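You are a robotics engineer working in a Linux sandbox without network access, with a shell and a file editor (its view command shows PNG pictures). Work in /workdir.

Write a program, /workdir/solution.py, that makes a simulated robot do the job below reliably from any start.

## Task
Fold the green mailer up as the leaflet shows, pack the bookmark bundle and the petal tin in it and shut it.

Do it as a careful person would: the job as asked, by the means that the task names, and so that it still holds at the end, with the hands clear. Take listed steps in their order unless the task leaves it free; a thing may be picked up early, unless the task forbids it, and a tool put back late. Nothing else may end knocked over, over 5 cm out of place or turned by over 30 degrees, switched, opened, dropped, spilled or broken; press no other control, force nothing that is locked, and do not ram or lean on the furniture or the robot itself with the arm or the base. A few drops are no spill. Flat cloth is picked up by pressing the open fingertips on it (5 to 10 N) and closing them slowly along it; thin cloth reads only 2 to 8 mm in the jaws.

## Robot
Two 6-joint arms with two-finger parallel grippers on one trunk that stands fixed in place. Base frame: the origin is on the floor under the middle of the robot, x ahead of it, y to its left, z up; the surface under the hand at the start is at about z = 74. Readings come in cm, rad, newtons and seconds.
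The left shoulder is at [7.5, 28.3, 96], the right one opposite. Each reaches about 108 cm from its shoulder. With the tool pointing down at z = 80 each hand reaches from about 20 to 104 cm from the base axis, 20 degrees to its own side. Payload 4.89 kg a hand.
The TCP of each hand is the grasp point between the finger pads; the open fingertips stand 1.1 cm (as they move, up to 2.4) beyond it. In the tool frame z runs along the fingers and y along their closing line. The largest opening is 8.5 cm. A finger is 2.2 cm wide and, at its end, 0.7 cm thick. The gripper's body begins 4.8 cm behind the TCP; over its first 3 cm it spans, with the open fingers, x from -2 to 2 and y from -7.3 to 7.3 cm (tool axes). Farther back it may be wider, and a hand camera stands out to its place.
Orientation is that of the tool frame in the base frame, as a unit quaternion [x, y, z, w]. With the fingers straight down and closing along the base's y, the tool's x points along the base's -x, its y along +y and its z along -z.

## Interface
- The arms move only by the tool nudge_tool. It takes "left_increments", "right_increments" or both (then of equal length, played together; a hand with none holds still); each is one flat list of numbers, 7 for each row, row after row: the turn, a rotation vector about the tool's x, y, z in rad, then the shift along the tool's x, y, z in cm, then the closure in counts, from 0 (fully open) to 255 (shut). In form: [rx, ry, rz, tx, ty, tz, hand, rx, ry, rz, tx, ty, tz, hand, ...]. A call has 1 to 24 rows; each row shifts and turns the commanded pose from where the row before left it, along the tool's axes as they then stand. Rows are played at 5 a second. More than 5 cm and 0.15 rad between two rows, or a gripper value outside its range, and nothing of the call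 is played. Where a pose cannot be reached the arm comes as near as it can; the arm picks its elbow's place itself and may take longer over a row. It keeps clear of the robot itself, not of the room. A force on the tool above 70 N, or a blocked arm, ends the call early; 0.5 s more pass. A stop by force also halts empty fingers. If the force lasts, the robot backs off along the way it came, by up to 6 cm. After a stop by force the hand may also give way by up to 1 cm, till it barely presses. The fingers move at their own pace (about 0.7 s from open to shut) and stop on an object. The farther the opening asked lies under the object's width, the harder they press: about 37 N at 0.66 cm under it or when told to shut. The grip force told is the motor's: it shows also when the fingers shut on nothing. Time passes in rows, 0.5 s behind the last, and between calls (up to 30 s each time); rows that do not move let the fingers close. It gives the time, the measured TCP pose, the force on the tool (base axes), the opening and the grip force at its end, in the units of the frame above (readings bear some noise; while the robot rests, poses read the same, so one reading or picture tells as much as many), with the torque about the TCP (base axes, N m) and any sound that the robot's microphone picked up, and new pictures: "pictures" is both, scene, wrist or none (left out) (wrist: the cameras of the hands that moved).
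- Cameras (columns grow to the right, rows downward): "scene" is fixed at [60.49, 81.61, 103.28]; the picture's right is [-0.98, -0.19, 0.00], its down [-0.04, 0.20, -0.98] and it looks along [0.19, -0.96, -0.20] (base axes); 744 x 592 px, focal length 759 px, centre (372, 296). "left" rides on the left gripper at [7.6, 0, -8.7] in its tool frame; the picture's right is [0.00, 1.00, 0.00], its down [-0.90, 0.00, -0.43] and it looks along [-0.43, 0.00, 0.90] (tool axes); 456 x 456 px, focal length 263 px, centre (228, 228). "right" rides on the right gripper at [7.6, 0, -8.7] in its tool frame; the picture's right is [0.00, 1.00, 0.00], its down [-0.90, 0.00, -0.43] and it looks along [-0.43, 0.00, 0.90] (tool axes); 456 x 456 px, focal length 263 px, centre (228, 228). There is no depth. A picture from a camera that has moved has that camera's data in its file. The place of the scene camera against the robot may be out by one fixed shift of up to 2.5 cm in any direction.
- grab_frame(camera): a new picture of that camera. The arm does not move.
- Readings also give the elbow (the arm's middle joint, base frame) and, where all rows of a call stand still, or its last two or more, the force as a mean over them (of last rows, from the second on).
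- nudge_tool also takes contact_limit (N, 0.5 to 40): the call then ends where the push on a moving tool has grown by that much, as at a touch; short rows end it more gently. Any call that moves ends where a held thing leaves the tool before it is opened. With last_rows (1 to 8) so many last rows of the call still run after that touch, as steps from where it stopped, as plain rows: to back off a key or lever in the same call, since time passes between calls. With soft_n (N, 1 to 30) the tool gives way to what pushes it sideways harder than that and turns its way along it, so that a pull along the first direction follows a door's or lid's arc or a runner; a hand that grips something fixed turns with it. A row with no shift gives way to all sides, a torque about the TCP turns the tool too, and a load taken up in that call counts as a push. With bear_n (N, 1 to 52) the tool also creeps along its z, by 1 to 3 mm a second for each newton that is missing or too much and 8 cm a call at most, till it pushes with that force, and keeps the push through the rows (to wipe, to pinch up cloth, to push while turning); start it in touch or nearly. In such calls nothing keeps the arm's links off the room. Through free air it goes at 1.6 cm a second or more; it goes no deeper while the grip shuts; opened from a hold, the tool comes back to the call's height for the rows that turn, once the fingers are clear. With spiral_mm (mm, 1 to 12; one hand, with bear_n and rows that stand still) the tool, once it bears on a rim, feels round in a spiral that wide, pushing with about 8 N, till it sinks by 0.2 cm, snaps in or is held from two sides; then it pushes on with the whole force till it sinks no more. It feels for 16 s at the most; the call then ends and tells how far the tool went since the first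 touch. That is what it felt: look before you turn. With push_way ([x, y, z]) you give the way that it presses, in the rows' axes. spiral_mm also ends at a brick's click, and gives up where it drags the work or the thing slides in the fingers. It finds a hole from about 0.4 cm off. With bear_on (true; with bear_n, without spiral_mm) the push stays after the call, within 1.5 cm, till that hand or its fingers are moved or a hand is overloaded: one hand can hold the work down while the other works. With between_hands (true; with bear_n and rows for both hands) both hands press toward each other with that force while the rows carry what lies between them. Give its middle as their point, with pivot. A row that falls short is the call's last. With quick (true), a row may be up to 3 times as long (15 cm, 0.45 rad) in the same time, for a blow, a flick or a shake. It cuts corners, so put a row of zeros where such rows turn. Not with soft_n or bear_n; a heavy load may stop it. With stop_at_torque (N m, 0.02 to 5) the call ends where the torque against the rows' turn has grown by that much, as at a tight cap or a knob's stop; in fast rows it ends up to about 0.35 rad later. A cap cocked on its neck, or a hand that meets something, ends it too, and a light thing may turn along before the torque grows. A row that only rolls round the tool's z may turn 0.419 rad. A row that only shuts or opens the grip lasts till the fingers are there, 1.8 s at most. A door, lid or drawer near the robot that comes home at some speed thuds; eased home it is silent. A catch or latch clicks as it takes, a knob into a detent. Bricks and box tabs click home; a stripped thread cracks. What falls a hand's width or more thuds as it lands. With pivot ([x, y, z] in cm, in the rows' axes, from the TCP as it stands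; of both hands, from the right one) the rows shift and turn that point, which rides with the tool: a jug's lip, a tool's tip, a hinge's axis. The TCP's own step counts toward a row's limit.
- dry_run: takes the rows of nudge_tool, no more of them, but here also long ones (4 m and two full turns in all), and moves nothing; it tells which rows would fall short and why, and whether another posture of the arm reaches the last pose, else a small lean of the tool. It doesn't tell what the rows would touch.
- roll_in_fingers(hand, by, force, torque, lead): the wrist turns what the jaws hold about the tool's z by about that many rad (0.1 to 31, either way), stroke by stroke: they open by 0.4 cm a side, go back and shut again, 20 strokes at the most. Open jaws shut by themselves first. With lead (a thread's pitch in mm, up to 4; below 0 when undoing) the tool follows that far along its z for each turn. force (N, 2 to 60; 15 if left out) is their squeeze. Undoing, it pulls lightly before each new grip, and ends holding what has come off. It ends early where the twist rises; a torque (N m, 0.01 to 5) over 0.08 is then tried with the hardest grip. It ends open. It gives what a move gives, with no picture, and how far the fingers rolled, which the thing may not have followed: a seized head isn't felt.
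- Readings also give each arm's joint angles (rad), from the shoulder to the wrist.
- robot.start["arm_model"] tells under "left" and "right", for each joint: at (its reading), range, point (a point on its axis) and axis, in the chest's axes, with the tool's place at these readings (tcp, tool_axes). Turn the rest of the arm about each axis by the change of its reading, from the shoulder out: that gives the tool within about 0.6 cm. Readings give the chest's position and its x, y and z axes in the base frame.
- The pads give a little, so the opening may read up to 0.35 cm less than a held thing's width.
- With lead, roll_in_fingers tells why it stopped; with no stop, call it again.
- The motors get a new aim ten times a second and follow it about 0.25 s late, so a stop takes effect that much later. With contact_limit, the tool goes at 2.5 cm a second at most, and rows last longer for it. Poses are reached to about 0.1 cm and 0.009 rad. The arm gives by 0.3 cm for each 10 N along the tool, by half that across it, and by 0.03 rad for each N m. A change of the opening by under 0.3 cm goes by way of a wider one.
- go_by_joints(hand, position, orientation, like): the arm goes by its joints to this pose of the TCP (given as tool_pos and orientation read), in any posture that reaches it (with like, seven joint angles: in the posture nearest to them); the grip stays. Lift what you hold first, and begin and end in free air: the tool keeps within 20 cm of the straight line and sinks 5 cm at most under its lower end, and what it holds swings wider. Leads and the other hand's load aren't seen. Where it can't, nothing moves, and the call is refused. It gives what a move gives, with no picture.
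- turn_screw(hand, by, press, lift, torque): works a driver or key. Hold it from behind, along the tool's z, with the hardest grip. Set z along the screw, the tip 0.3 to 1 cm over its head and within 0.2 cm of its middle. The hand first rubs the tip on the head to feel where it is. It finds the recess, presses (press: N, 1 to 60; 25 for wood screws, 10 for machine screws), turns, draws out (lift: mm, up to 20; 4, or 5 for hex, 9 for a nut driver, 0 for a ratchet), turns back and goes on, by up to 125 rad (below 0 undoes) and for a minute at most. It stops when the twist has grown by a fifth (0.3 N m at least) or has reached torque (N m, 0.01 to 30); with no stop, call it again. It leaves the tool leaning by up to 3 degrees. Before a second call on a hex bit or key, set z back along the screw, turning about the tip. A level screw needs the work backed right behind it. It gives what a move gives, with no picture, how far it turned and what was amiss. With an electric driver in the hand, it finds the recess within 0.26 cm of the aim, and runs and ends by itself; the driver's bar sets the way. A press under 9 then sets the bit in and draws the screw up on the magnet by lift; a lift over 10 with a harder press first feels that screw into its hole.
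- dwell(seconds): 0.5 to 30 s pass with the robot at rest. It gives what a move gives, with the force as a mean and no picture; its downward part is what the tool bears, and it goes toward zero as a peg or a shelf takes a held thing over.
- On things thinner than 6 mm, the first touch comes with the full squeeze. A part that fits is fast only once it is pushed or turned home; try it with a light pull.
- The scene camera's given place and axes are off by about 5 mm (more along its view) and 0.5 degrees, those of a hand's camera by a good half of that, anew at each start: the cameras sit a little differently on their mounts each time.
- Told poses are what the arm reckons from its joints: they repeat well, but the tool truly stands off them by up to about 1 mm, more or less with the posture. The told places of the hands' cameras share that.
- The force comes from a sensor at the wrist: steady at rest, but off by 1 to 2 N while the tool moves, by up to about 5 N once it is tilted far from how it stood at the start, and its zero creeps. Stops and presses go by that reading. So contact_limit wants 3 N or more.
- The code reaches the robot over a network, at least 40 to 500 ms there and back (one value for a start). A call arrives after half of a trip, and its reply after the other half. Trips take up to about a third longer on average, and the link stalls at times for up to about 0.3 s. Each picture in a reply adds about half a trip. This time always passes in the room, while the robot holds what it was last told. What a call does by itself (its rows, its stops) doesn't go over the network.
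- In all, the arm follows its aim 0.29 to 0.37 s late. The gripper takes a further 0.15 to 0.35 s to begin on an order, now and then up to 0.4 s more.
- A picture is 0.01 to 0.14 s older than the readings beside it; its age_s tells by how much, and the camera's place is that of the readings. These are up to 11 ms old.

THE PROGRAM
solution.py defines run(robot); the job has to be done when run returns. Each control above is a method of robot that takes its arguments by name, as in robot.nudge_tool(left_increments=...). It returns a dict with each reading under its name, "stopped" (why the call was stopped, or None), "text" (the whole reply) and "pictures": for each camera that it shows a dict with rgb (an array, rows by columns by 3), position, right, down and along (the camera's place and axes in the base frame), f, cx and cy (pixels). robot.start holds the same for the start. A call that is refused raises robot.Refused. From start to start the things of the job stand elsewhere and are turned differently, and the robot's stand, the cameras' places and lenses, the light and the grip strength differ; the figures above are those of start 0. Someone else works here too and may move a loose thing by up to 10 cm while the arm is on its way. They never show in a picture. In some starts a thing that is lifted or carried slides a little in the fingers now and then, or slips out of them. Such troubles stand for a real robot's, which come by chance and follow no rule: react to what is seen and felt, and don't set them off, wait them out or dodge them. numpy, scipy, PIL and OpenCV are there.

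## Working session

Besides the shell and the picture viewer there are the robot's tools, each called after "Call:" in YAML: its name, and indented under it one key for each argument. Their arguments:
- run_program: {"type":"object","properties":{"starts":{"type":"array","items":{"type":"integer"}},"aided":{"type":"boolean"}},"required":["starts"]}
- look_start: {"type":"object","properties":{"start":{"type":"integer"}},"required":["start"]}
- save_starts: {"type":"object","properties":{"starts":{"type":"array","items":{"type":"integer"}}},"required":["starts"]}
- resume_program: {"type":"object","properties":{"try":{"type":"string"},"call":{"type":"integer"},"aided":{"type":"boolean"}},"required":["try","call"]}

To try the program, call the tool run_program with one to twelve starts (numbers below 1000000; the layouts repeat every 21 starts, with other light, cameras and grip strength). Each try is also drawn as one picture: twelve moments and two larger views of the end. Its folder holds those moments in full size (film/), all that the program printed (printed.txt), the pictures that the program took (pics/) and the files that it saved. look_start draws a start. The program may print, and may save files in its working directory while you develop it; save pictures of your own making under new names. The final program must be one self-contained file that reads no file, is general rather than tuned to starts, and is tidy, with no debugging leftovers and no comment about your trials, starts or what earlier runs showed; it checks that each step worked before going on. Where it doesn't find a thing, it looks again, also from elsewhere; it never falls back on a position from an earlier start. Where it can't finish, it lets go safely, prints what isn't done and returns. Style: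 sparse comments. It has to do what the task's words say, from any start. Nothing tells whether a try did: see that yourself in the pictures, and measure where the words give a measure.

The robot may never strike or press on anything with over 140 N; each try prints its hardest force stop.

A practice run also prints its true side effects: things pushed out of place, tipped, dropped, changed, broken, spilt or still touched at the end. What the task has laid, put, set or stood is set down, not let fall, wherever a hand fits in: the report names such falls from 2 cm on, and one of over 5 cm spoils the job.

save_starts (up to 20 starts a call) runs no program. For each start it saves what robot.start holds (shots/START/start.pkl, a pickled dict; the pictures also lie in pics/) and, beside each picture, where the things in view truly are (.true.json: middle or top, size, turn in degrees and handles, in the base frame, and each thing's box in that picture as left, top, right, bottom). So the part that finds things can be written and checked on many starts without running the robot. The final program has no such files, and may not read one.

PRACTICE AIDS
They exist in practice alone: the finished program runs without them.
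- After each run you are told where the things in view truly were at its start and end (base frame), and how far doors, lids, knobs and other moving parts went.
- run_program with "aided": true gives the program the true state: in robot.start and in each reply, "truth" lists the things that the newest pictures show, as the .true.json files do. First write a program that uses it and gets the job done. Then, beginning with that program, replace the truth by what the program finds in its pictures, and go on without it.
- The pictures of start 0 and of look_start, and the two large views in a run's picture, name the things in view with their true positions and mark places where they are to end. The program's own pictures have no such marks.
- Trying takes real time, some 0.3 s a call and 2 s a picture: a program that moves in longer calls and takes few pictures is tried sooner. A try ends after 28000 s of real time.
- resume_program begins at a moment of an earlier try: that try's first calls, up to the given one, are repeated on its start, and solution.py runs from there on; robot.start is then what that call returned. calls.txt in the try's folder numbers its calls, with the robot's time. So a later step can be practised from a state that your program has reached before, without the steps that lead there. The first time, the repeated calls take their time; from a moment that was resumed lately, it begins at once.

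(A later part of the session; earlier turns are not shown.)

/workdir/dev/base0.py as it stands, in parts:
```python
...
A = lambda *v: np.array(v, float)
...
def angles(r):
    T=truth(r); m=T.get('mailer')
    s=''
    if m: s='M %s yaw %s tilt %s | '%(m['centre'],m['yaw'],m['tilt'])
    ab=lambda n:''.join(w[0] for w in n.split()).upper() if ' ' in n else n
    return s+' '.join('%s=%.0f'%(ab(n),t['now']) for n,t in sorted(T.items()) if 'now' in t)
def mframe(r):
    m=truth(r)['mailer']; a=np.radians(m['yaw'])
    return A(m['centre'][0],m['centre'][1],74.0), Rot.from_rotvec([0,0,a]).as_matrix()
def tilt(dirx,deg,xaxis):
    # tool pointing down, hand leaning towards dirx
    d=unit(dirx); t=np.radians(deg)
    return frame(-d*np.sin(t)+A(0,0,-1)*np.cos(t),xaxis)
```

View /workdir/tmp/a.png

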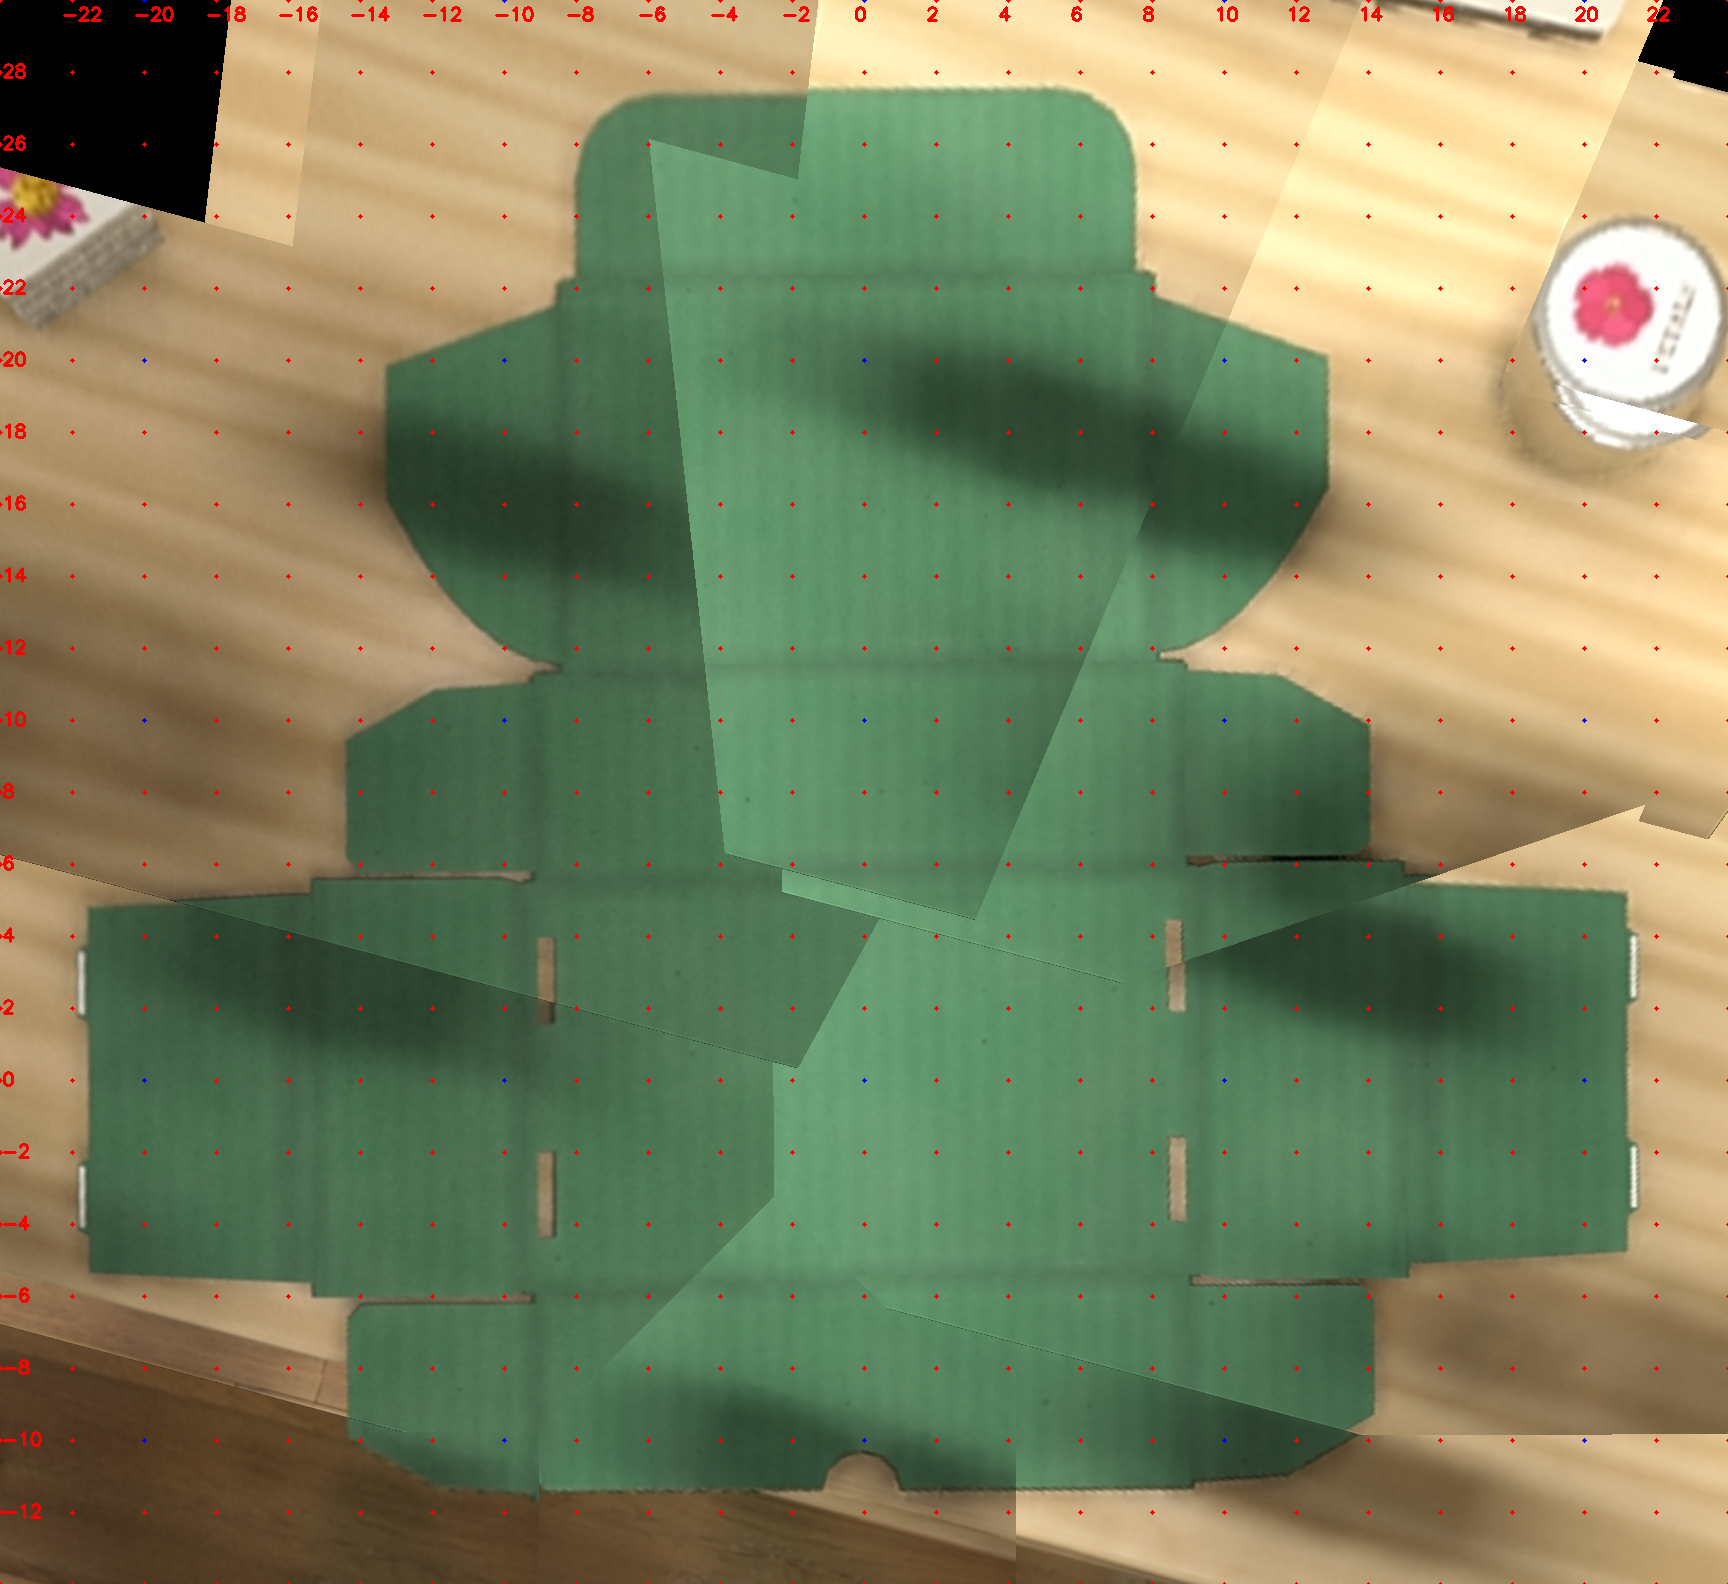

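```bash
cd /workdir; cat >> dev/base0.py <<'EOF'
TIP=2.4
def slerp(R0,R1,t): return R0@Rot.from_rotvec(Rot.from_matrix(R0.T@R1).as_rotvec()*t).as_matrix()
class Bot2(Bot):
    """poses are of the shut fingertips' end"""
    def sync(s,hands=('left','right')):
        if not hasattr(s,'p'): s.p={}; s.R={}
        for h in hands:
            s.R[h]=Rot.from_quat(s.last[h+'_orientation']).as_matrix()
            s.p[h]=np.array(s.last[h+'_tool_pos'],float)+TIP*s.R[h][:,2]
    def meas(s,h):
        R=Rot.from_quat(s.last[h+'_orientation']).as_matrix()
        return np.array(s.last[h+'_tool_pos'],float)+TIP*R[:,2]
    def F(s,h): return np.array(s.last[h+'_wrist_force'])
    def dense(s,h,way,step,turn):
        p0,R0,g0=s.p[h],s.R[h],s.grip[h]; out=[]
        for w in way:
            p=np.asarray(w[0],float); R=w[1] if len(w)>1 and w[1] is not None else R0; g=w[2] if len(w)>2 else g0
            a=np.linalg.norm(Rot.from_matrix(R0.T@R).as_rotvec())
            n=max(1,int(np.ceil(max(np.linalg.norm(p-p0)/step,a/turn)-1e-6)))
            out+=[(p0+(p-p0)*i/n,slerp(R0,R,i/n),g) for i in range(1,n+1)]
            p0,R0,g0=p,R,g
        return out
    def move(s,left=None,right=None,step=3.5,turn=0.13,pictures=None,tag='',**kw):
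        P={h:s.dense(h,w,step,turn) for h,w in (('left',left),('right',right)) if w is not None}
        n=max(len(v) for v in P.values())
        for h in P: P[h]+=[P[h][-1]]*(n-len(P[h]))
        for i in range(0,n,24):
            k=dict(kw)
            for h in P:
                rows=[]
                for p,R,g in P[h][i:i+24]:
                    R0=s.R[h]; d=(p-TIP*R[:,2])-(s.p[h]-TIP*R0[:,2])
                    rows+=[float(v) for v in (*Rot.from_matrix(R0.T@R).as_rotvec(),*(R0.T@d),g)]
                    s.p[h],s.R[h],s.grip[h]=p,R,g
                k[h+'_increments']=rows
            if pictures and i+24>=n: k['pictures']=pictures
            s.last=s.r.nudge_tool(**k)
            odd=[l for l in s.last['text'].split('\n') if not l.startswith(('left_','right_','chest','time_s','left joints','right joints'))]
            if odd: print('   NOTE',odd)
            if s.last['stopped'] or 'bear_n' in kw or 'soft_n' in kw or odd:
                s.sync(list(P))
                if s.last['stopped']: break
        s.report(P,tag)
        return s.last
    def loc(s,p): return s.M.T@(p-s.o)
    def W(s,*q): return s.o+s.M@A(*q)
    def report(s,P,tag):
        print('%.0fs'%s.last['time_s'],tag,*['%s at %s err %s F %s gap %.2f'%(h[0],s.loc(s.meas(h)),s.M.T@(s.meas(h)-s.p[h]),s.M.T@s.F(h),s.last[h+'_finger_gap']) for h in P],angles(s.last) if s.last['pictures'] else '')
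    def look(s,cam='scene',tag=''):
        r=s.r.grab_frame(camera=cam); print('   look',tag,angles(r)); return r
EOF
cat dev/base0.py > solution.py; cat >> solution.py <<'EOF'
def run(robot):
    b=Bot2(robot)
    b.o,b.M=mframe(robot.start); M=b.M; W=b.W
    RL=M@tilt(A(-1,0,0),20,A(0,-1,0)); RR=M@tilt(A(1,0,0),0,A(1,0,0))
    b.move(left=[(W(-2,0,12),RL,255)],right=[(W(22.9,0,12),RR,255)])
    b.move(left=[(W(-2,0,1.5),)],right=[(W(22.9,0,1.5),)])
    b.move(right=[(W(22.9,0,-1),)],step=0.2,contact_limit=3,tag='table')
    b.move(right=[(b.p['right'],)]*3,tag='still')
    b.move(right=[(b.p['right']-A(0,0,.2),)]*3,tag='press')
    b.move(right=[(b.p['right'],)]*3,tag='still')
    b.move(right=[(b.p['right']+A(0,0,.2),)]*3,tag='back')
    b.move(right=[(b.p['right']+A(0,0,.1),)]*3,tag='back')
    b.move(right=[(b.p['right']+A(0,0,.1),)]*3,tag='back')
    b.move(left=[(W(-2,0,-1),)],step=0.2,contact_limit=3,tag='base')
    b.move(left=[(b.p['left']-A(0,0,.4),)]*3,tag='press')
    b.move(right=[(W(22.9,0,0),)]*2,tag='0')
    b.move(right=[(W(21,0,0),)],step=0.1,contact_limit=3,tag='edge')
    b.move(right=[(b.p['right'],)]*3,tag='still',pictures='both')
    q=b.loc(b.p['right'])
    for a in (3,6,10,15,20):
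        r=q[0]-1.1-9.32-0.15
        b.move(right=[(W(9.32+r*np.cos(np.radians(a))+1.1,0,q[2]+r*np.sin(np.radians(a))),)],step=0.2,tag='lift %d'%a,pictures='scene')
    b.move(right=[(b.p['right']+M@A(3,0,0),)],step=1,pictures='both')
EOF
```

```text
(no output)
```

Call:
run_program:
  starts: [4]
  aided: true

```text
start 4: the program ran to its end; ended at 34 s after 20 calls; force stops 0; side effects: gift mailer is still touched; picture: runs/005_start4/film.png
truly, at the start (base frame, cm): green mailer middle [71.0, -3.9, 74.1], turned -75.0 degrees; bookmark bundle middle [91.1, 27.3, 74.8], turned -129.0 degrees; green mailer inside top [71.4, -3.8, 74.3], turned -75.0 degrees; petal tin middle [95.1, -18.8, 74.9], turned -4.0 degrees; green mailer right front ear middle [65.9, -17.2, 74.1], turned to -0.0 degrees (shut 90.0, open 0.0); green mailer front wall middle [62.7, -6.2, 74.1], turned to 0.0 degrees (shut 90.0, open 0.0); green mailer right outer wall middle [74.2, -15.8, 74.1], turned to -0.0 degrees (shut 90.0, open 0.0); green mailer right wall top middle [75.0, -18.9, 74.1], turned to 0.0 degrees (shut 90.0, open 0.0); green mailer right inner wall middle [75.9, -21.9, 74.1], turned to 0.0 degrees (shut 90.0, open 0.0); green mailer right back ear middle [82.1, -12.8, 74.1], turned to 0.0 degrees (shut 90.0, open 0.0); green mailer left front ear middle [59.8, 4.9, 74.1], turned to -0.0 degrees (shut 90.0, open 0.0); green mailer back wall middle [79.2, -1.7, 74.1], turned to -0.0 degrees (shut 90.0, open 0.0); green mailer left inner wall middle [66.1, 14.1, 74.1], turned to 0.0 degrees (shut 90.0, open 0.0); green mailer left outer wall middle [67.7, 7.9, 74.1], turned to -0.0 degrees (shut 90.0, open 0.0); green mailer left wall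 top middle [66.9, 11.0, 74.1], turned to 0.0 degrees (shut 90.0, open 0.0); green mailer left back ear middle [76.1, 9.3, 74.1], turned to 0.0 degrees (shut 90.0, open 0.0)
truly, at the end (base frame, cm): green mailer middle [70.9, -3.8, 74.1], turned -75.0 degrees; bookmark bundle middle [91.1, 27.3, 74.8], turned -129.0 degrees; green mailer inside top [71.3, -3.7, 74.3], turned -75.0 degrees; petal tin middle [95.1, -18.8, 74.9], turned -4.0 degrees; green mailer right inner wall middle [75.8, -21.9, 74.3], turned to 0.6 degrees (shut 90.0, open 0.0); green mailer back wall middle [79.2, -1.6, 74.1], turned to 0.0 degrees (shut 90.0, open 0.0); green mailer front wall middle [62.7, -6.1, 74.2], turned to 0.0 degrees (shut 90.0, open 0.0); green mailer left outer wall middle [67.8, 8.0, 74.1], turned to 0.0 degrees (shut 90.0, open 0.0); green mailer right wall top middle [75.0, -18.8, 74.2], turned to 0.9 degrees (shut 90.0, open 0.0); green mailer left back ear middle [76.1, 9.4, 74.2], turned to 0.0 degrees (shut 90.0, open 0.0); green mailer left front ear middle [59.8, 5.1, 74.2], turned to 0.0 degrees (shut 90.0, open 0.0); green mailer left wall top middle [66.9, 11.1, 74.2], turned to -0.0 degrees (shut 90.0, open 0.0); green mailer right outer wall middle [74.1, -15.7, 74.2], turned to 0.6 degrees (shut 90.0, open 0.0); green mailer left inner wall middle [66.1, 14.2, 74.2], turned to -0.0 degrees (shut 90.0, open 0.0); green mailer right back ear middle [82.1, -12.7, 74.1], turned to 0.0 degrees (shut 90.0, open 0.0); green mailer right front ear middle [65.8, -17.1, 74.2], turned to 0.0 degrees (shut 90.0, open 0.0)
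truly, parts that move: green mailer right front ear turns from 90 (shut) to 0 (open) degrees: -0 at the start, -0 to -0 on the way, 0 at the end; green mailer front wall turns from 90 (shut) to 0 (open) degrees: 0 at the start, 0 to 0 on the way, 0 at the end; green mailer right outer wall turns from 90 (shut) to 0 (open) degrees: -0 at the start, -0 to 1.5 on the way, 0.6 at the end; green mailer right wall top turns from 90 (shut) to 0 (open) degrees: 0 at the start, 0 to 0.9 on the way, 0.9 at the end; green mailer right inner wall turns from 90 (shut) to 0 (open) degrees: 0 at the start, 0 to 0.6 on the way, 0.6 at the end; green mailer right back ear turns from 90 (shut) to 0 (open) degrees: 0 at the start, 0 to 0 on the way, 0 at the end; green mailer left front ear turns from 90 (shut) to 0 (open) degrees: -0 at the start, -0 to -0 on the way, 0 at the end; green mailer back wall turns from 90 (shut) to 0 (open) degrees: -0 at the start, -0 to -0 on the way, 0 at the end
.01] err [-0.   0.   0.2] F [ 0.48 -1.68  4.  ] gap 0.00 
12s still r at [22.9  -0.01 -0.01] err [-0.   0.   0.2] F [ 0.44 -1.46  3.8 ] gap 0.00 
13s back r at [22.9  -0.01 -0.01] err [-0.  0.  0.] F [ 0.39 -0.1  -0.2 ] gap 0.00 
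14s back r at [22.9   0.01  0.11] err [0.   0.02 0.02] F [ 0.7 -0.5  0.2] gap 0.00 
16s back r at [22.91  0.02  0.2 ] err [0.   0.03 0.01] F [ 0.51 -1.59  0.8 ] gap 0.00 
   NOTE ["stopped in row 8 (left hand): the force on the tool changed by as much as was asked; the commanded pose now lies on the row's line, as far along as the tool got"]
18s base l at [-2.02  0.03  0.42] err [0. 0. 0.] F [-0.4   0.83  1.3 ] gap 0.00 
19s press l at [-1.99  0.01  0.38] err [ 0.03 -0.01  0.36] F [-1.67 -1.21  7.3 ] gap 0.00 
20s 0 r at [22.93 -0.03  0.02] err [ 0.03 -0.03  0.02] F [-0.11 -0.8   0.2 ] gap 0.00 
   NOTE ["stopped in row 7 (right hand): the force on the tool changed by as much as was asked; the commanded pose now lies on the row's line, as far along as the tool got"]
22s edge r at [22.53 -0.03  0.06] err [0. 0. 0.] F [ 0.41 -0.42 -0.2 ] gap 0.00 
24s still r at [22.56 -0.02  0.07] err [0.02 0.   0.01] F [ 0.28 -0.49 -1.  ] gap 0.00 M [71.0, -3.9, 74.1] yaw -75.0 tilt 0 | BW=0 FW=0 LBE=0 LFE=0 LIW=-0 LOW=0 LWT=-0 RBE=0 RFE=0 RIW=-0 ROW=0 RWT=-0
25s lift 3 r at [22.42  0.03  0.68] err [ 0.05  0.03 -0.01] F [ 1.82 -1.32 -0.5 ] gap 0.00 M [70.9, -3.8, 74.1] yaw -75.0 tilt 0 | BW=0 FW=0 LBE=0 LFE=0 LIW=-0 LOW=0 LWT=-0 RBE=0 RFE=0 RIW=0 ROW=2 RWT=1
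27s lift 6 r at [22.37  0.12  1.27] err [ 0.05  0.12 -0.04] F [ 0.19 -0.05 -0.7 ] gap 0.00 M [70.9, -3.8, 74.1] yaw -75.0 tilt 0 | BW=0 FW=0 LBE=0 LFE=0 LIW=-0 LOW=0 LWT=-0 RBE=0 RFE=0 RIW=1 ROW=1 RWT=1
29s lift 10 r at [22.28  0.08  2.16] err [0.08 0.08 0.02] F [ 1.09 -0.19 -1.1 ] gap 0.00 M [70.9, -3.8, 74.1] yaw -75.0 tilt 0 | BW=-0 FW=0 LBE=0 LFE=0 LIW=-0 LOW=0 LWT=-0 RBE=0 RFE=0 RIW=1 ROW=1 RWT=1
31s lift 15 r at [22.03  0.06  3.13] err [ 0.05  0.06 -0.03] F [ 0.97 -0.26 -0.1 ] gap 0.00 M [70.9, -3.8, 74.1] yaw -75.0 tilt 0 | BW=-0 FW=0 LBE=0 LFE=0 LIW=-0 LOW=0 LWT=-0 RBE=0 RFE=0 RIW=1 ROW=1 RWT=1
33s lift 20 r at [21.72  0.09  4.12] err [ 0.05  0.09 -0.03] F [ 0.79 -0.52 -0.3 ] gap 0.00 M [70.9, -3.8, 74.1] yaw -75.0 tilt 0 | BW=0 FW=0 LBE=0 LFE=0 LIW=-0 LOW=0 LWT=-0 RBE=0 RFE=0 RIW=1 ROW=1 RWT=1
34s  r at [24.69  0.    4.16] err [0.03 0.   0.01] F [ 0.1   0.39 -0.6 ] gap 0.00 M [70.9, -3.8, 74.1] yaw -75.0 tilt 0 | BW=0 FW=0 LBE=0 LFE=0 LIW=-0 LOW=0 LWT=-0 RBE=0 RFE=0 RIW=1 ROW=1 RWT=1
```

```bash
cd /workdir; head -8 runs/005_start4/printed.txt | cut -c1-200; cat >> dev/base0.py <<'EOF'
import builtins
_log=open('log.txt','w')
def print(*a): builtins.print(*a,file=_log,flush=True)
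EOF
cat > dev/last <<'EOF'
#!/bin/bash
d=$(ls -d /workdir/runs/*/ | tail -1); f=$(find $d -name log.txt | head -1); grep -v "commanded pose now lies" $f | sed 's/  */ /g' | cut -c1-${1:-230}
EOF
chmod +x dev/last
cat dev/base0.py > solution.py; cat >> solution.py <<'EOF'
def run(robot):
    b=Bot2(robot)
    b.o,b.M=mframe(robot.start); M=b.M; W=b.W
    RL=M@tilt(A(-1,0,0),20,A(0,-1,0)); RR=M@tilt(A(1,0,0),0,A(1,0,0))
    b.move(left=[(W(-2,0,12),RL,255)],right=[(W(22.9,0,12),RR,255)])
    b.move(left=[(W(-2,0,1.5),)],right=[(W(22.9,0,1.5),)])
    b.move(left=[(W(-2,0,-.6),)],right=[(W(22.9,0,0),)],step=.4)
    b.move(right=[(W(22.5,0,0),)]*3,tag='in')
    for x in (22.4,22.3,22.2,22.1):
        b.move(right=[(W(x,0,0),)]*3,tag='in')
    b.look()
    q=b.loc(b.p['right'])
    for a in (2,4,7,10,15,20,30):
        r=q[0]-1.1-9.32
        b.move(right=[(W(9.32+r*np.cos(np.radians(a))+1.1,0,q[2]+r*np.sin(np.radians(a))),)]*3,step=0.2,tag='lift %d'%a,pictures='scene')
    b.move(right=[(b.p['right']+M@A(4,0,0),)],step=1,pictures='both')
EOF
```

```text
4s  l at [-1.98 -0.   12.  ] err [ 0.02 -0.    0.  ] F [-0.89  0.55 -0.4 ] gap 0.00 r at [22.93  0.   12.02] err [0.03 0.   0.02] F [ 0.42 -1.15  0.4 ] gap 0.00 
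5s  l at [-1.97  0.02  1.47] err [ 0.03  0.02 -0.03] F [-0.24  0.27  0.3 ] gap 0.00 r at [22.87  0.    1.54] err [-0.03  0.    0.04] F [ 0.21 -0.37 -0.5 ] gap 0.00 
   NOTE ["stopped in row 10 (right hand): the force on the tool changed by as much as was asked; the commanded pose now lies on the row's line, as far along as the tool got"]
8s table r at [22.9  -0.02 -0.01] err [0. 0. 0.] F [ 0.21 -0.37  0.2 ] gap 0.00 
9s still r at [22.9  -0.01 -0.01] err [-0.  0.  0.] F [ 0.38 -0.52 -0.1 ] gap 0.00 
10s press r at [22.9  -0.01 -0.01] err [-0.   0.   0.2] F [ 0.48 -1.68  4.  ] gap 0.00 
12s still r at [22.9  -0.01 -0.01] err [-0.   0.   0.2] F [ 0.44 -1.46  3.8 ] gap 0.00 
13s back r at [22.9  -0.01 -0.01] err [-0.  0.  0.] F [ 0.39 -0.1  -0.2 ] gap 0.00 
```

Call:
run_program:
  starts: [4]
  aided: true

```text
start 4: the program ran to its end; ended at 31 s after 17 calls; force stops 0; side effects: gift mailer is still touched; picture: runs/006_start4/film.png
truly, at the start (base frame, cm): green mailer middle [71.0, -3.9, 74.1], turned -75.0 degrees; bookmark bundle middle [91.1, 27.3, 74.8], turned -129.0 degrees; green mailer inside top [71.4, -3.8, 74.3], turned -75.0 degrees; petal tin middle [95.1, -18.8, 74.9], turned -4.0 degrees; green mailer right front ear middle [65.9, -17.2, 74.1], turned to -0.0 degrees (shut 90.0, open 0.0); green mailer front wall middle [62.7, -6.2, 74.1], turned to 0.0 degrees (shut 90.0, open 0.0); green mailer right outer wall middle [74.2, -15.8, 74.1], turned to -0.0 degrees (shut 90.0, open 0.0); green mailer right wall top middle [75.0, -18.9, 74.1], turned to 0.0 degrees (shut 90.0, open 0.0); green mailer right inner wall middle [75.9, -21.9, 74.1], turned to 0.0 degrees (shut 90.0, open 0.0); green mailer right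 back ear middle [82.1, -12.8, 74.1], turned to 0.0 degrees (shut 90.0, open 0.0); green mailer left front ear middle [59.8, 4.9, 74.1], turned to -0.0 degrees (shut 90.0, open 0.0); green mailer back wall middle [79.2, -1.7, 74.1], turned to -0.0 degrees (shut 90.0, open 0.0); green mailer left inner wall middle [66.1, 14.1, 74.1], turned to 0.0 degrees (shut 90.0, open 0.0); green mailer left outer wall middle [67.7, 7.9, 74.1], turned to -0.0 degrees (shut 90.0, open 0.0); green mailer left wall top middle [66.9, 11.0, 74.1], turned to 0.0 degrees (shut 90.0, open 0.0); green mailer left back ear middle [76.1, 9.3, 74.1], turned to 0.0 degrees (shut 90.0, open 0.0)
truly, at the end (base frame, cm): green mailer middle [71.0, -3.9, 74.1], turned -75.0 degrees; bookmark bundle middle [91.1, 27.3, 74.8], turned -129.0 degrees; green mailer inside top [71.4, -3.8, 74.3], turned -75.0 degrees; petal tin middle [95.1, -18.8, 74.9], turned -4.0 degrees; green mailer back wall middle [79.3, -1.7, 74.1], turned to 0.0 degrees (shut 90.0, open 0.0); green mailer front wall middle [62.8, -6.2, 74.1], turned to 0.0 degrees (shut 90.0, open 0.0); green mailer left outer wall middle [67.8, 7.9, 74.1], turned to 0.0 degrees (shut 90.0, open 0.0); green mailer right inner wall middle [75.9, -21.9, 74.3], turned to -0.1 degrees (shut 90.0, open 0.0); green mailer right wall top middle [75.1, -18.9, 74.3], turned to 0.3 degrees (shut 90.0, open 0.0); green mailer left back ear middle [76.1, 9.4, 74.1], turned to 0.0 degrees (shut 90.0, open 0.0); green mailer left front ear middle [59.9, 4.9, 74.2], turned to 0.0 degrees (shut 90.0, open 0.0); green mailer left wall top middle [66.9, 11.0, 74.2], turned to -0.0 degrees (shut 90.0, open 0.0); green mailer right outer wall middle [74.2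, -15.7, 74.2], turned to 0.9 degrees (shut 90.0, open 0.0); green mailer left inner wall middle [66.1, 14.1, 74.2], turned to -0.0 degrees (shut 90.0, open 0.0); green mailer right back ear middle [82.1, -12.8, 74.2], turned to 0.0 degrees (shut 90.0, open 0.0); green mailer right front ear middle [65.9, -17.2, 74.2], turned to 0.0 degrees (shut 90.0, open 0.0)
truly, parts that move: green mailer right front ear turns from 90 (shut) to 0 (open) degrees: -0 at the start, -0 to -0 on the way, 0 at the end; green mailer front wall turns from 90 (shut) to 0 (open) degrees: 0 at the start, 0 to 0 on the way, 0 at the end; green mailer right outer wall turns from 90 (shut) to 0 (open) degrees: -0 at the start, -0 to 7.8 on the way, 0.9 at the end; green mailer right wall top turns from 90 (shut) to 0 (open) degrees: 0 at the start, 0 to 12.6 on the way, 0.3 at the end; green mailer right inner wall turns from 90 (shut) to 0 (open) degrees: 0 at the start, -0.1 to 12 on the way, -0.1 at the end; green mailer right back ear turns from 90 (shut) to 0 (open) degrees: 0 at the start, 0 to 0 on the way, 0 at the end; green mailer left front ear turns from 90 (shut) to 0 (open) degrees: -0 at the start, -0 to -0 on the way, 0 at the end; green mailer back wall turns from 90 (shut) to 0 (open) degrees: -0 at the start, -0 to -0 on the way, 0 at the end
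```

```bash
cd /workdir; dev/last
```

```text
4s l at [-2.02 0.05 11.98] err [-0.02 0.05 -0.02] F [-1.04 0.38 -0.3 ] gap 0.00 r at [22.94 0.07 12.03] err [0.04 0.07 0.03] F [ 0.64 -1.1 -0.3 ] gap 0.00 
5s l at [-1.99 0.03 1.49] err [ 0.01 0.03 -0.01] F [-0.12 0.34 0.3 ] gap 0.00 r at [22.9 0.05 1.57] err [0. 0.05 0.07] F [ 0.24 -0.27 -0.7 ] gap 0.00 
7s l at [-2.02 0.04 0.31] err [-0.02 0.04 0.91] F [-4.22 -4.15 19.6 ] gap 0.00 r at [22.86 -0.03 0.02] err [-0.04 -0.03 0.02] F [ 0.86 -0.65 -0.2 ] gap 0.00 
8s in r at [22.59 0.01 0.06] err [0.09 0.01 0.06] F [ 2.29 -0.72 1.3 ] gap 0.00 
10s in r at [22.58 0.01 0.06] err [0.18 0.01 0.06] F [ 2.63 -0.6 1.5 ] gap 0.00 
11s in r at [22.57 0.02 0.06] err [0.27 0.02 0.06] F [ 5.85 -0.95 1.2 ] gap 0.00 
12s in r at [22.58 0.02 0.07] err [0.38 0.02 0.07] F [ 7.97 -0.38 0.8 ] gap 0.00 
14s in r at [22.58 0.01 0.07] err [0.48 0.01 0.07] F [10.27 0.46 0.9 ] gap 0.00 
 look M [71.0, -3.9, 74.1] yaw -75.0 tilt 0 | BW=0 FW=0 LBE=0 LFE=0 LIW=-0 LOW=0 LWT=-0 RBE=0 RFE=0 RIW=-0 ROW=0 RWT=-0
15s lift 2 r at [22.51 0. 0.54] err [0.42 0. 0.13] F [ 9.7 -0.11 0.2 ] gap 0.00 M [71.0, -3.9, 74.1] yaw -75.0 tilt 0 | BW=0 FW=0 LBE=0 LFE=0 LIW=-0 LOW=0 LWT=-0 RBE=0 RFE=0 RIW=2 ROW=0 RWT=2
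17s lift 4 r at [22.45 -0. 1. ] err [ 0.38 -0. 0.19] F [10.02 -0.1 0.1 ] gap 0.00 M [71.0, -3.9, 74.1] yaw -75.0 tilt 0 | BW=0 FW=0 LBE=0 LFE=0 LIW=-0 LOW=0 LWT=-0 RBE=0 RFE=0 RIW=4 ROW=0 RWT=4
19s lift 7 r at [22.37 -0. 1.56] err [ 0.36 -0. 0.14] F [ 8.22 -0.24 0.2 ] gap 0.00 M [71.0, -3.9, 74.1] yaw -75.0 tilt 0 | BW=0 FW=0 LBE=0 LFE=0 LIW=-0 LOW=0 LWT=-0 RBE=0 RFE=0 RIW=7 ROW=0 RWT=7
21s lift 10 r at [22.25 0. 2.17] err [0.32 0. 0.14] F [ 6.43 -1.1 0.6 ] gap 0.00 M [71.0, -3.9, 74.1] yaw -75.0 tilt 0 | BW=0 FW=0 LBE=0 LFE=0 LIW=-0 LOW=0 LWT=-0 RBE=0 RFE=0 RIW=7 ROW=3 RWT=8
24s lift 15 r at [21.97 0.02 3.21] err [0.26 0.02 0.19] F [ 5.35 -0.91 -0.1 ] gap 0.00 M [71.0, -3.9, 74.1] yaw -75.0 tilt 0 | BW=0 FW=0 LBE=0 LFE=0 LIW=-0 LOW=0 LWT=-0 RBE=0 RFE=0 RIW=10 ROW=6 RWT=10
26s lift 20 r at [21.59 0.02 4.11] err [0.2 0.02 0.12] F [ 3.9 -1.67 0.2 ] gap 0.00 M [71.0, -3.9, 74.1] yaw -75.0 tilt 0 | BW=0 FW=0 LBE=0 LFE=0 LIW=-0 LOW=0 LWT=-0 RBE=0 RFE=0 RIW=12 ROW=8 RWT=13
29s lift 30 r at [20.53 -0.05 5.95] err [-0. -0.05 0.11] F [ 0.93 -0.77 -0.4 ] gap 0.00 M [71.0, -3.9, 74.1] yaw -75.0 tilt 0 | BW=0 FW=0 LBE=0 LFE=0 LIW=-0 LOW=0 LWT=-0 RBE=0 RFE=0 RIW=-0 ROW=1 RWT=0
31s r at [24.51 -0.07 5.93] err [-0.02 -0.07 0.09] F [ 0.48 -0.54 0.2 ] gap 0.00 M [71.0, -3.9, 74.1] yaw -75.0 tilt 0 | BW=0 FW=0 LBE=0 LFE=0 LIW=-0 LOW=0 LWT=-0 RBE=0 RFE=0 RIW=-0 ROW=1 RWT=0
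```

```bash
cd /workdir; cat dev/base0.py > solution.py; cat >> solution.py <<'EOF'
def run(robot):
    b=Bot2(robot)
    b.o,b.M=mframe(robot.start); M=b.M; W=b.W
    RL=M@tilt(A(-1,0.3,0),35,A(0,-1,0)); RR=M@tilt(A(1,0,0),0,A(0,-1,0))
    b.move(left=[(W(-5,2,12),RL,255)],right=[(W(5,-13,12),RR,255)])
    b.move(left=[(W(-5,2,1.5),)],right=[(W(5,-13,1.5),)])
    b.move(left=[(W(-5,2,-.4),)],right=[(W(5,-13,0),)],step=.4)
    b.move(right=[(W(5,-12.1,0),)],step=.2,tag='in')
    arc=lambda a,r:W(5,-5.65-1.1-r*np.cos(np.radians(a)),r*np.sin(np.radians(a)))
    b.move(right=[(arc(a,5.35),) for a in range(3,31,3)],tag='30',pictures='scene')
    b.move(right=[(arc(a,5.35),) for a in range(33,61,3)],tag='60',pictures='scene')
    b.move(right=[(W(5,-6.9,3.5),)],step=.3,tag='90',pictures='scene')
    b.move(right=[(W(5,-9,3),),(W(5,-14,1),)],step=1,tag='rel',pictures='scene')
    robot.dwell(seconds=10); b.look(tag='10s')
    for a in (110,130,150,165):
        t=np.radians(a); h=min(3,4.5*np.sin(t))
        b.move(right=[(W(5,-14,1),),(W(5,-9,2.5),),(W(5,-6,3),),(W(5,-5.65-1.1-h/np.tan(t)-.15/np.sin(t),h),)],step=.7,tag=str(a),pictures='scene')
        b.move(right=[(W(5,-6,3),),(W(5,-14,3),)],step=1.5,tag='rel',pictures='scene')
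    robot.dwell(seconds=10); b.look(tag='10s')
    robot.dwell(seconds=30); b.look(tag='40s')
EOF
```

```text
(no output)
```

Call:
run_program:
  starts: [4]
  aided: true

```text
start 4: the program ran to its end; ended at 99 s after 22 calls; force stops 0; side effects: gift mailer is still touched; picture: runs/007_start4/film.png
truly, at the start (base frame, cm): green mailer middle [71.0, -3.9, 74.1], turned -75.0 degrees; bookmark bundle middle [91.1, 27.3, 74.8], turned -129.0 degrees; green mailer inside top [71.4, -3.8, 74.3], turned -75.0 degrees; petal tin middle [95.1, -18.8, 74.9], turned -4.0 degrees; green mailer right front ear middle [65.9, -17.2, 74.1], turned to -0.0 degrees (shut 90.0, open 0.0); green mailer front wall middle [62.7, -6.2, 74.1], turned to 0.0 degrees (shut 90.0, open 0.0); green mailer right outer wall middle [74.2, -15.8, 74.1], turned to -0.0 degrees (shut 90.0, open 0.0); green mailer right wall top middle [75.0, -18.9, 74.1], turned to 0.0 degrees (shut 90.0, open 0.0); green mailer right inner wall middle [75.9, -21.9, 74.1], turned to 0.0 degrees (shut 90.0, open 0.0); green mailer right back ear middle [82.1, -12.8, 74.1], turned to 0.0 degrees (shut 90.0, open 0.0); green mailer left front ear middle [59.8, 4.9, 74.1], turned to -0.0 degrees (shut 90.0, open 0.0); green mailer back wall middle [79.2, -1.7, 74.1], turned to -0.0 degrees (shut 90.0, open 0.0); green mailer left inner wall middle [66.1, 14.1, 74.1], turned to 0.0 degrees (shut 90.0, open 0.0); green mailer left outer wall middle [67.7, 7.9, 74.1], turned to -0.0 degrees (shut 90.0, open 0.0); green mailer left wall top middle [66.9, 11.0, 74.1], turned to 0.0 degrees (shut 90.0, open 0.0); green mailer left back ear middle [76.1, 9.3, 74.1], turned to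 0.0 degrees (shut 90.0, open 0.0)
truly, at the end (base frame, cm): green mailer middle [71.3, -4.0, 74.1], turned -74.0 degrees; bookmark bundle middle [91.1, 27.3, 74.8], turned -129.0 degrees; green mailer inside top [71.7, -3.8, 74.3], turned -74.0 degrees; petal tin middle [95.1, -18.8, 74.9], turned -4.0 degrees; green mailer left outer wall middle [67.9, 7.8, 74.2], turned to 0.0 degrees (shut 90.0, open 0.0); green mailer left back ear middle [76.2, 9.4, 74.2], turned to 0.0 degrees (shut 90.0, open 0.0); green mailer front wall middle [63.1, -6.3, 74.2], turned to 0.7 degrees (shut 90.0, open 0.0); green mailer back wall middle [79.5, -1.6, 74.1], turned to 0.0 degrees (shut 90.0, open 0.0); green mailer left wall top middle [67.0, 10.9, 74.2], turned to -0.0 degrees (shut 90.0, open 0.0); green mailer right front ear middle [66.4, -17.3, 74.2], turned to -0.0 degrees (shut 90.0, open 0.0); green mailer left front ear middle [60.0, 4.7, 74.2], turned to -0.0 degrees (shut 90.0, open 0.0); green mailer left inner wall middle [66.1, 14.0, 74.2], turned to -0.0 degrees (shut 90.0, open 0.0); green mailer left lid wing middle [84.8, 10.7, 74.1], turned to 0.0 degrees (shut 90.0, open 0.0); green mailer lid middle [87.5, 0.8, 74.2], turned to -0.0 degrees (shut 90.0, open 0.0); green mailer right outer wall middle [74.7, -15.7, 74.2], turned to 0.0 degrees (shut 90.0, open 0.0); green mailer right wall top middle [75.6, -18.8, 74.2], turned to -0.0 degrees (shut 90.0, open 0.0)
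truly, parts that move: green mailer right front ear turns from 90 (shut) to 0 (open) degrees: -0 at the start, -0 to -0 on the way, -0 at the end; green mailer front wall turns from 90 (shut) to 0 (open) degrees: 0 at the start, 0 to 0.7 on the way, 0.7 at the end; green mailer right outer wall turns from 90 (shut) to 0 (open) degrees: -0 at the start, -0 to -0 on the way, 0 at the end; green mailer right wall top turns from 90 (shut) to 0 (open) degrees: 0 at the start, 0 to 0 on the way, -0 at the end; green mailer right inner wall turns from 90 (shut) to 0 (open) degrees: 0 at the start, 0 to 0 on the way, -0 at the end; green mailer right back ear turns from 90 (shut) to 0 (open) degrees: 0 at the start, 0 to 0 on the way, 0 at the end; green mailer left front ear turns from 90 (shut) to 0 (open) degrees: -0 at the start, -0 to -0 on the way, -0 at the end; green mailer back wall turns from 90 (shut) to 0 (open) degrees: -0 at the start, -0 to -0 on the way, 0 at the end
```

```bash
cd /workdir; dev/last
```

```text
3s l at [-4.98 1.99 11.94] err [ 0.02 -0.01 -0.06] F [-1.66 0.76 0.1 ] gap 0.00 r at [ 5.02 -12.99 11.98] err [ 0.02 0.01 -0.02] F [ 0.12 0.07 -0.8 ] gap 0.00 
4s l at [-5. 1.95 1.52] err [-0. -0.05 0.02] F [-1.24 1.16 0.1 ] gap 0.00 r at [ 5.03 -12.98 1.46] err [ 0.03 0.02 -0.04] F [ 0.31 -0.39 -0.3 ] gap 0.00 
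6s l at [-5.01 1.96 0.49] err [-0.01 -0.04 0.89] F [-3.99 -4.83 16.9 ] gap 0.00 r at [ 4.99 -13. -0.01] err [-0.01 -0. -0.01] F [ 0.09 -0.44 0.6 ] gap 0.00 
8s in r at [ 5.11 -12.3 0.01] err [ 0.11 -0.2 0.01] F [ 1.61 -5.19 0. ] gap 0.00 
10s 30 r at [ 5.02 -11.39 2.63] err [ 0.02 -0. -0.04] F [ 0.48 -0.13 -0.7 ] gap 0.00 M [71.2, -3.9, 74.1] yaw -74.0 tilt 0 | BW=0 FW=1 LBE=0 LFE=0 LIW=-0 LLW=0 LOW=0 LWT=-0 lid=-0 RFE=0 ROW=0 RWT=-0
13s 60 r at [ 4.99 -9.42 4.61] err [-0.01 0. -0.02] F [ 0.45 -0.64 -0.6 ] gap 0.00 M [71.2, -3.9, 74.1] yaw -74.0 tilt 0 | BW=0 FW=1 LBE=0 LFE=0 LIW=-0 LLW=0 LOW=0 LWT=-0 lid=-0 RFE=0 ROW=0 RWT=-0
16s 90 r at [ 5.01 -6.92 3.51] err [ 0.01 -0.02 0.01] F [ 0.15 -0.97 0.8 ] gap 0.00 M [71.2, -3.9, 74.1] yaw -74.0 tilt 0 | BW=0 FW=1 LBE=0 LFE=0 LIW=-0 LLW=0 LOW=0 LWT=-0 lid=-0 RFE=0 ROW=0 RWT=-0
19s rel r at [ 4.96 -14.03 1.02] err [-0.04 -0.03 0.02] F [ 1.55 -0.41 -0.6 ] gap 0.00 M [71.2, -3.9, 74.1] yaw -74.0 tilt 0 | BW=0 FW=1 LBE=0 LFE=0 LIW=-0 LLW=0 LOW=0 LWT=-0 lid=-0 RFE=-0 ROW=0 RWT=-0
 look 10s M [71.3, -3.9, 74.1] yaw -74.0 tilt 0 | BW=0 FW=1 LBE=0 LFE=0 LIW=-0 LLW=0 LOW=0 LWT=-0 lid=-0 RFE=-0 ROW=0 RWT=-0
33s 110 r at [ 4.96 -5.86 3.05] err [-0.04 -0.04 0.05] F [ 0.89 -0.55 0. ] gap 0.00 M [71.3, -3.9, 74.1] yaw -74.0 tilt 0 | BW=0 FW=1 LBE=0 LFE=0 LIW=-0 LLW=0 LOW=0 LWT=-0 lid=-0 RFE=-0 ROW=0 RWT=-0
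35s rel r at [ 5.01 -14. 3.03] err [0.01 0. 0.03] F [ 0.85 0.08 -0.1 ] gap 0.00 M [71.3, -3.9, 74.1] yaw -74.0 tilt 0 | BW=0 FW=1 LBE=0 LFE=0 LIW=-0 LLW=0 LOW=0 LWT=-0 lid=-0 RFE=-0 ROW=0 RWT=-0
40s 130 r at [ 5.01 -4.46 3.04] err [ 0.01 -0.03 0.04] F [ 0.57 -0.98 0. ] gap 0.00 M [71.3, -4.0, 74.1] yaw -74.0 tilt 0 | BW=0 FW=1 LBE=0 LFE=0 LIW=-0 LLW=0 LOW=0 LWT=-0 RFE=-0 RIW=-0 ROW=0 RWT=-0
42s rel r at [ 4.99 -13.93 3.05] err [-0.01 0.07 0.05] F [ 0.03 0.1 -0.4 ] gap 0.00 M [71.3, -4.0, 74.1] yaw -74.0 tilt 0 | BW=0 FW=1 LBE=0 LFE=0 LIW=-0 LLW=0 LOW=0 LWT=-0 lid=-0 RFE=-0 ROW=0 RWT=-0
47s 150 r at [ 4.97 -3.09 2.33] err [-0.03 0.06 0.08] F [0.34 0.12 0.1 ] gap 0.00 M [71.3, -4.0, 74.1] yaw -74.0 tilt 0 | BW=0 FW=1 LBE=0 LFE=0 LIW=-0 LOW=0 LWT=-0 RBE=0 RFE=-0 RIW=-0 ROW=0 RWT=-0
50s rel r at [ 5.05 -13.9 3.03] err [0.05 0.1 0.03] F [0.85 0.08 0.1 ] gap 0.00 M [71.3, -4.0, 74.1] yaw -74.0 tilt 0 | BW=0 FW=1 LBE=0 LFE=0 LIW=-0 LLW=0 LOW=0 LWT=-0 lid=-0 RFE=-0 ROW=0 RWT=-0
55s 165 r at [ 5.02 -2.85 1.21] err [0.02 0.14 0.05] F [ 0.75 -0.3 0.2 ] gap 0.00 M [71.3, -4.0, 74.1] yaw -74.0 tilt 0 | BW=0 FW=1 LBE=0 LFE=0 LIW=-0 LOW=0 LWT=-0 RBE=0 RFE=-0 RIW=-0 ROW=0 RWT=-0
57s rel r at [ 5. -13.88 3.03] err [0. 0.12 0.03] F [ 0.51 -0.03 0.6 ] gap 0.00 M [71.3, -4.0, 74.1] yaw -74.0 tilt 0 | BW=0 FW=1 LBE=0 LFE=0 LIW=-0 LLW=0 LOW=0 LWT=-0 lid=-0 RFE=-0 ROW=0 RWT=-0
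 look 10s M [71.3, -4.0, 74.1] yaw -74.0 tilt 0 | BW=0 FW=1 LBE=0 LFE=0 LIW=-0 LLW=0 LOW=0 LWT=-0 lid=-0 RFE=-0 ROW=0 RWT=-0
 look 40s M [71.3, -4.0, 74.1] yaw -74.0 tilt 0 | BW=0 FW=1 LBE=0 LFE=-0 LIW=-0 LLW=0 LOW=0 LWT=-0 lid=-0 RFE=-0 ROW=0 RWT=-0
```

```bash
cd /workdir; cat dev/base0.py > solution.py; cat >> solution.py <<'EOF'
def run(robot):
    b=Bot2(robot)
    b.o,b.M=mframe(robot.start); M=b.M; W=b.W
    RL=M@tilt(A(0,1,0),25,A(0,1,0)); RL=M@tilt(A(0,1,0),25,A(0,-1,0)); RR=M@tilt(A(0,-1,0),8,A(0,-1,0))
    RL=M@tilt(A(0,1,0),30,A(0,-1,0))
    b.move(left=[(W(-2,4,12),RL,100)],right=[(W(5,-13,12),RR,255)])
    b.move(left=[(W(-2,4,1.5),)],right=[(W(2.5,-13,1.5),)])
    b.move(left=[(W(-2,4,-.6),)],right=[(W(2.5,-13,0.15),)],step=.4)
    b.move(right=[(W(2.5,-12.1,0.15),)],step=.2,tag='in',pictures='scene')
    arc=lambda a,r:W(2.5,-5.65-1.1-r*np.cos(np.radians(a)),.15+r*np.sin(np.radians(a)))
    b.move(right=[(arc(a,5.35),) for a in range(3,31,3)],tag='30',pictures='scene')
    b.move(right=[(arc(a,5.35),) for a in range(33,61,3)],tag='60',pictures='scene')
    b.move(right=[(W(2.5,-6.9,3.5),)],step=.3,tag='90',pictures='scene')
    b.move(right=[(W(2.5,-9,3),),(W(2.5,-14,1),)],step=1,tag='rel',pictures='scene')
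EOF
```

```text
(no output)
```

Call:
run_program:
  starts: [4]
  aided: true

```text
start 4: the program ran to its end; ended at 20 s after 8 calls; force stops 0; side effects: gift mailer is still touched; picture: runs/008_start4/film.png
truly, at the start (base frame, cm): green mailer middle [71.0, -3.9, 74.1], turned -75.0 degrees; bookmark bundle middle [91.1, 27.3, 74.8], turned -129.0 degrees; green mailer inside top [71.4, -3.8, 74.3], turned -75.0 degrees; petal tin middle [95.1, -18.8, 74.9], turned -4.0 degrees; green mailer right front ear middle [65.9, -17.2, 74.1], turned to -0.0 degrees (shut 90.0, open 0.0); green mailer front wall middle [62.7, -6.2, 74.1], turned to 0.0 degrees (shut 90.0, open 0.0); green mailer right outer wall middle [74.2, -15.8, 74.1], turned to -0.0 degrees (shut 90.0, open 0.0); green mailer right wall top middle [75.0, -18.9, 74.1], turned to 0.0 degrees (shut 90.0, open 0.0); green mailer right inner wall middle [75.9, -21.9, 74.1], turned to 0.0 degrees (shut 90.0, open 0.0); green mailer right back ear middle [82.1, -12.8, 74.1], turned to 0.0 degrees (shut 90.0, open 0.0); green mailer left front ear middle [59.8, 4.9, 74.1], turned to -0.0 degrees (shut 90.0, open 0.0); green mailer back wall middle [79.2, -1.7, 74.1], turned to -0.0 degrees (shut 90.0, open 0.0); green mailer left inner wall middle [66.1, 14.1, 74.1], turned to 0.0 degrees (shut 90.0, open 0.0); green mailer left outer wall middle [67.7, 7.9, 74.1], turned to -0.0 degrees (shut 90.0, open 0.0); green mailer left wall top middle [66.9, 11.0, 74.1], turned to 0.0 degrees (shut 90.0, open 0.0); green mailer left back ear middle [76.1, 9.3, 74.1], turned to 0.0 degrees (shut 90.0, open 0.0)
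truly, at the end (base frame, cm): green mailer middle [71.0, -3.9, 74.1], turned -75.0 degrees; bookmark bundle middle [91.1, 27.3, 74.8], turned -129.0 degrees; green mailer inside top [71.4, -3.8, 74.3], turned -75.0 degrees; petal tin middle [95.1, -18.8, 74.9], turned -4.0 degrees; green mailer back wall middle [79.3, -1.7, 74.1], turned to 0.0 degrees (shut 90.0, open 0.0); green mailer front wall middle [62.8, -6.2, 74.2], turned to -0.0 degrees (shut 90.0, open 0.0); green mailer left back ear middle [76.1, 9.3, 74.1], turned to 0.0 degrees (shut 90.0, open 0.0); green mailer right front ear middle [65.9, -17.2, 74.2], turned to -0.0 degrees (shut 90.0, open 0.0); green mailer left outer wall middle [67.8, 7.9, 74.2], turned to 0.0 degrees (shut 90.0, open 0.0); green mailer lid middle [87.3, 0.5, 74.2], turned to -0.0 degrees (shut 90.0, open 0.0); green mailer right back ear middle [82.1, -12.8, 74.2], turned to 0.0 degrees (shut 90.0, open 0.0); green mailer left wall top middle [66.9, 11.0, 74.2], turned to -0.0 degrees (shut 90.0, open 0.0); green mailer left lid wing middle [84.7, 10.5, 74.2], turned to 0.0 degrees (shut 90.0, open 0.0); green mailer right outer wall middle [74.2, -15.8, 74.2], turned to 0.0 degrees (shut 90.0, open 0.0); green mailer left front ear middle [59.9, 4.9, 74.2], turned to -0.0 degrees (shut 90.0, open 0.0); green mailer right lid wing middle [90.1, -9.4, 74.2], turned to -0.0 degrees (shut 90.0, open 0.0)
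truly, parts that move: green mailer right front ear turns from 90 (shut) to 0 (open) degrees: -0 at the start, -0 to -0 on the way, -0 at the end; green mailer front wall turns from 90 (shut) to 0 (open) degrees: 0 at the start, 0 to 0 on the way, -0 at the end; green mailer right outer wall turns from 90 (shut) to 0 (open) degrees: -0 at the start, -0 to -0 on the way, 0 at the end; green mailer right wall top turns from 90 (shut) to 0 (open) degrees: 0 at the start, 0 to 0 on the way, -0 at the end; green mailer right inner wall turns from 90 (shut) to 0 (open) degrees: 0 at the start, 0 to 0 on the way, 0 at the end; green mailer right back ear turns from 90 (shut) to 0 (open) degrees: 0 at the start, 0 to 0 on the way, 0 at the end; green mailer left front ear turns from 90 (shut) to 0 (open) degrees: -0 at the start, -0 to -0 on the way, -0 at the end; green mailer back wall turns from 90 (shut) to 0 (open) degrees: -0 at the start, -0 to -0 on the way, 0 at the end
```

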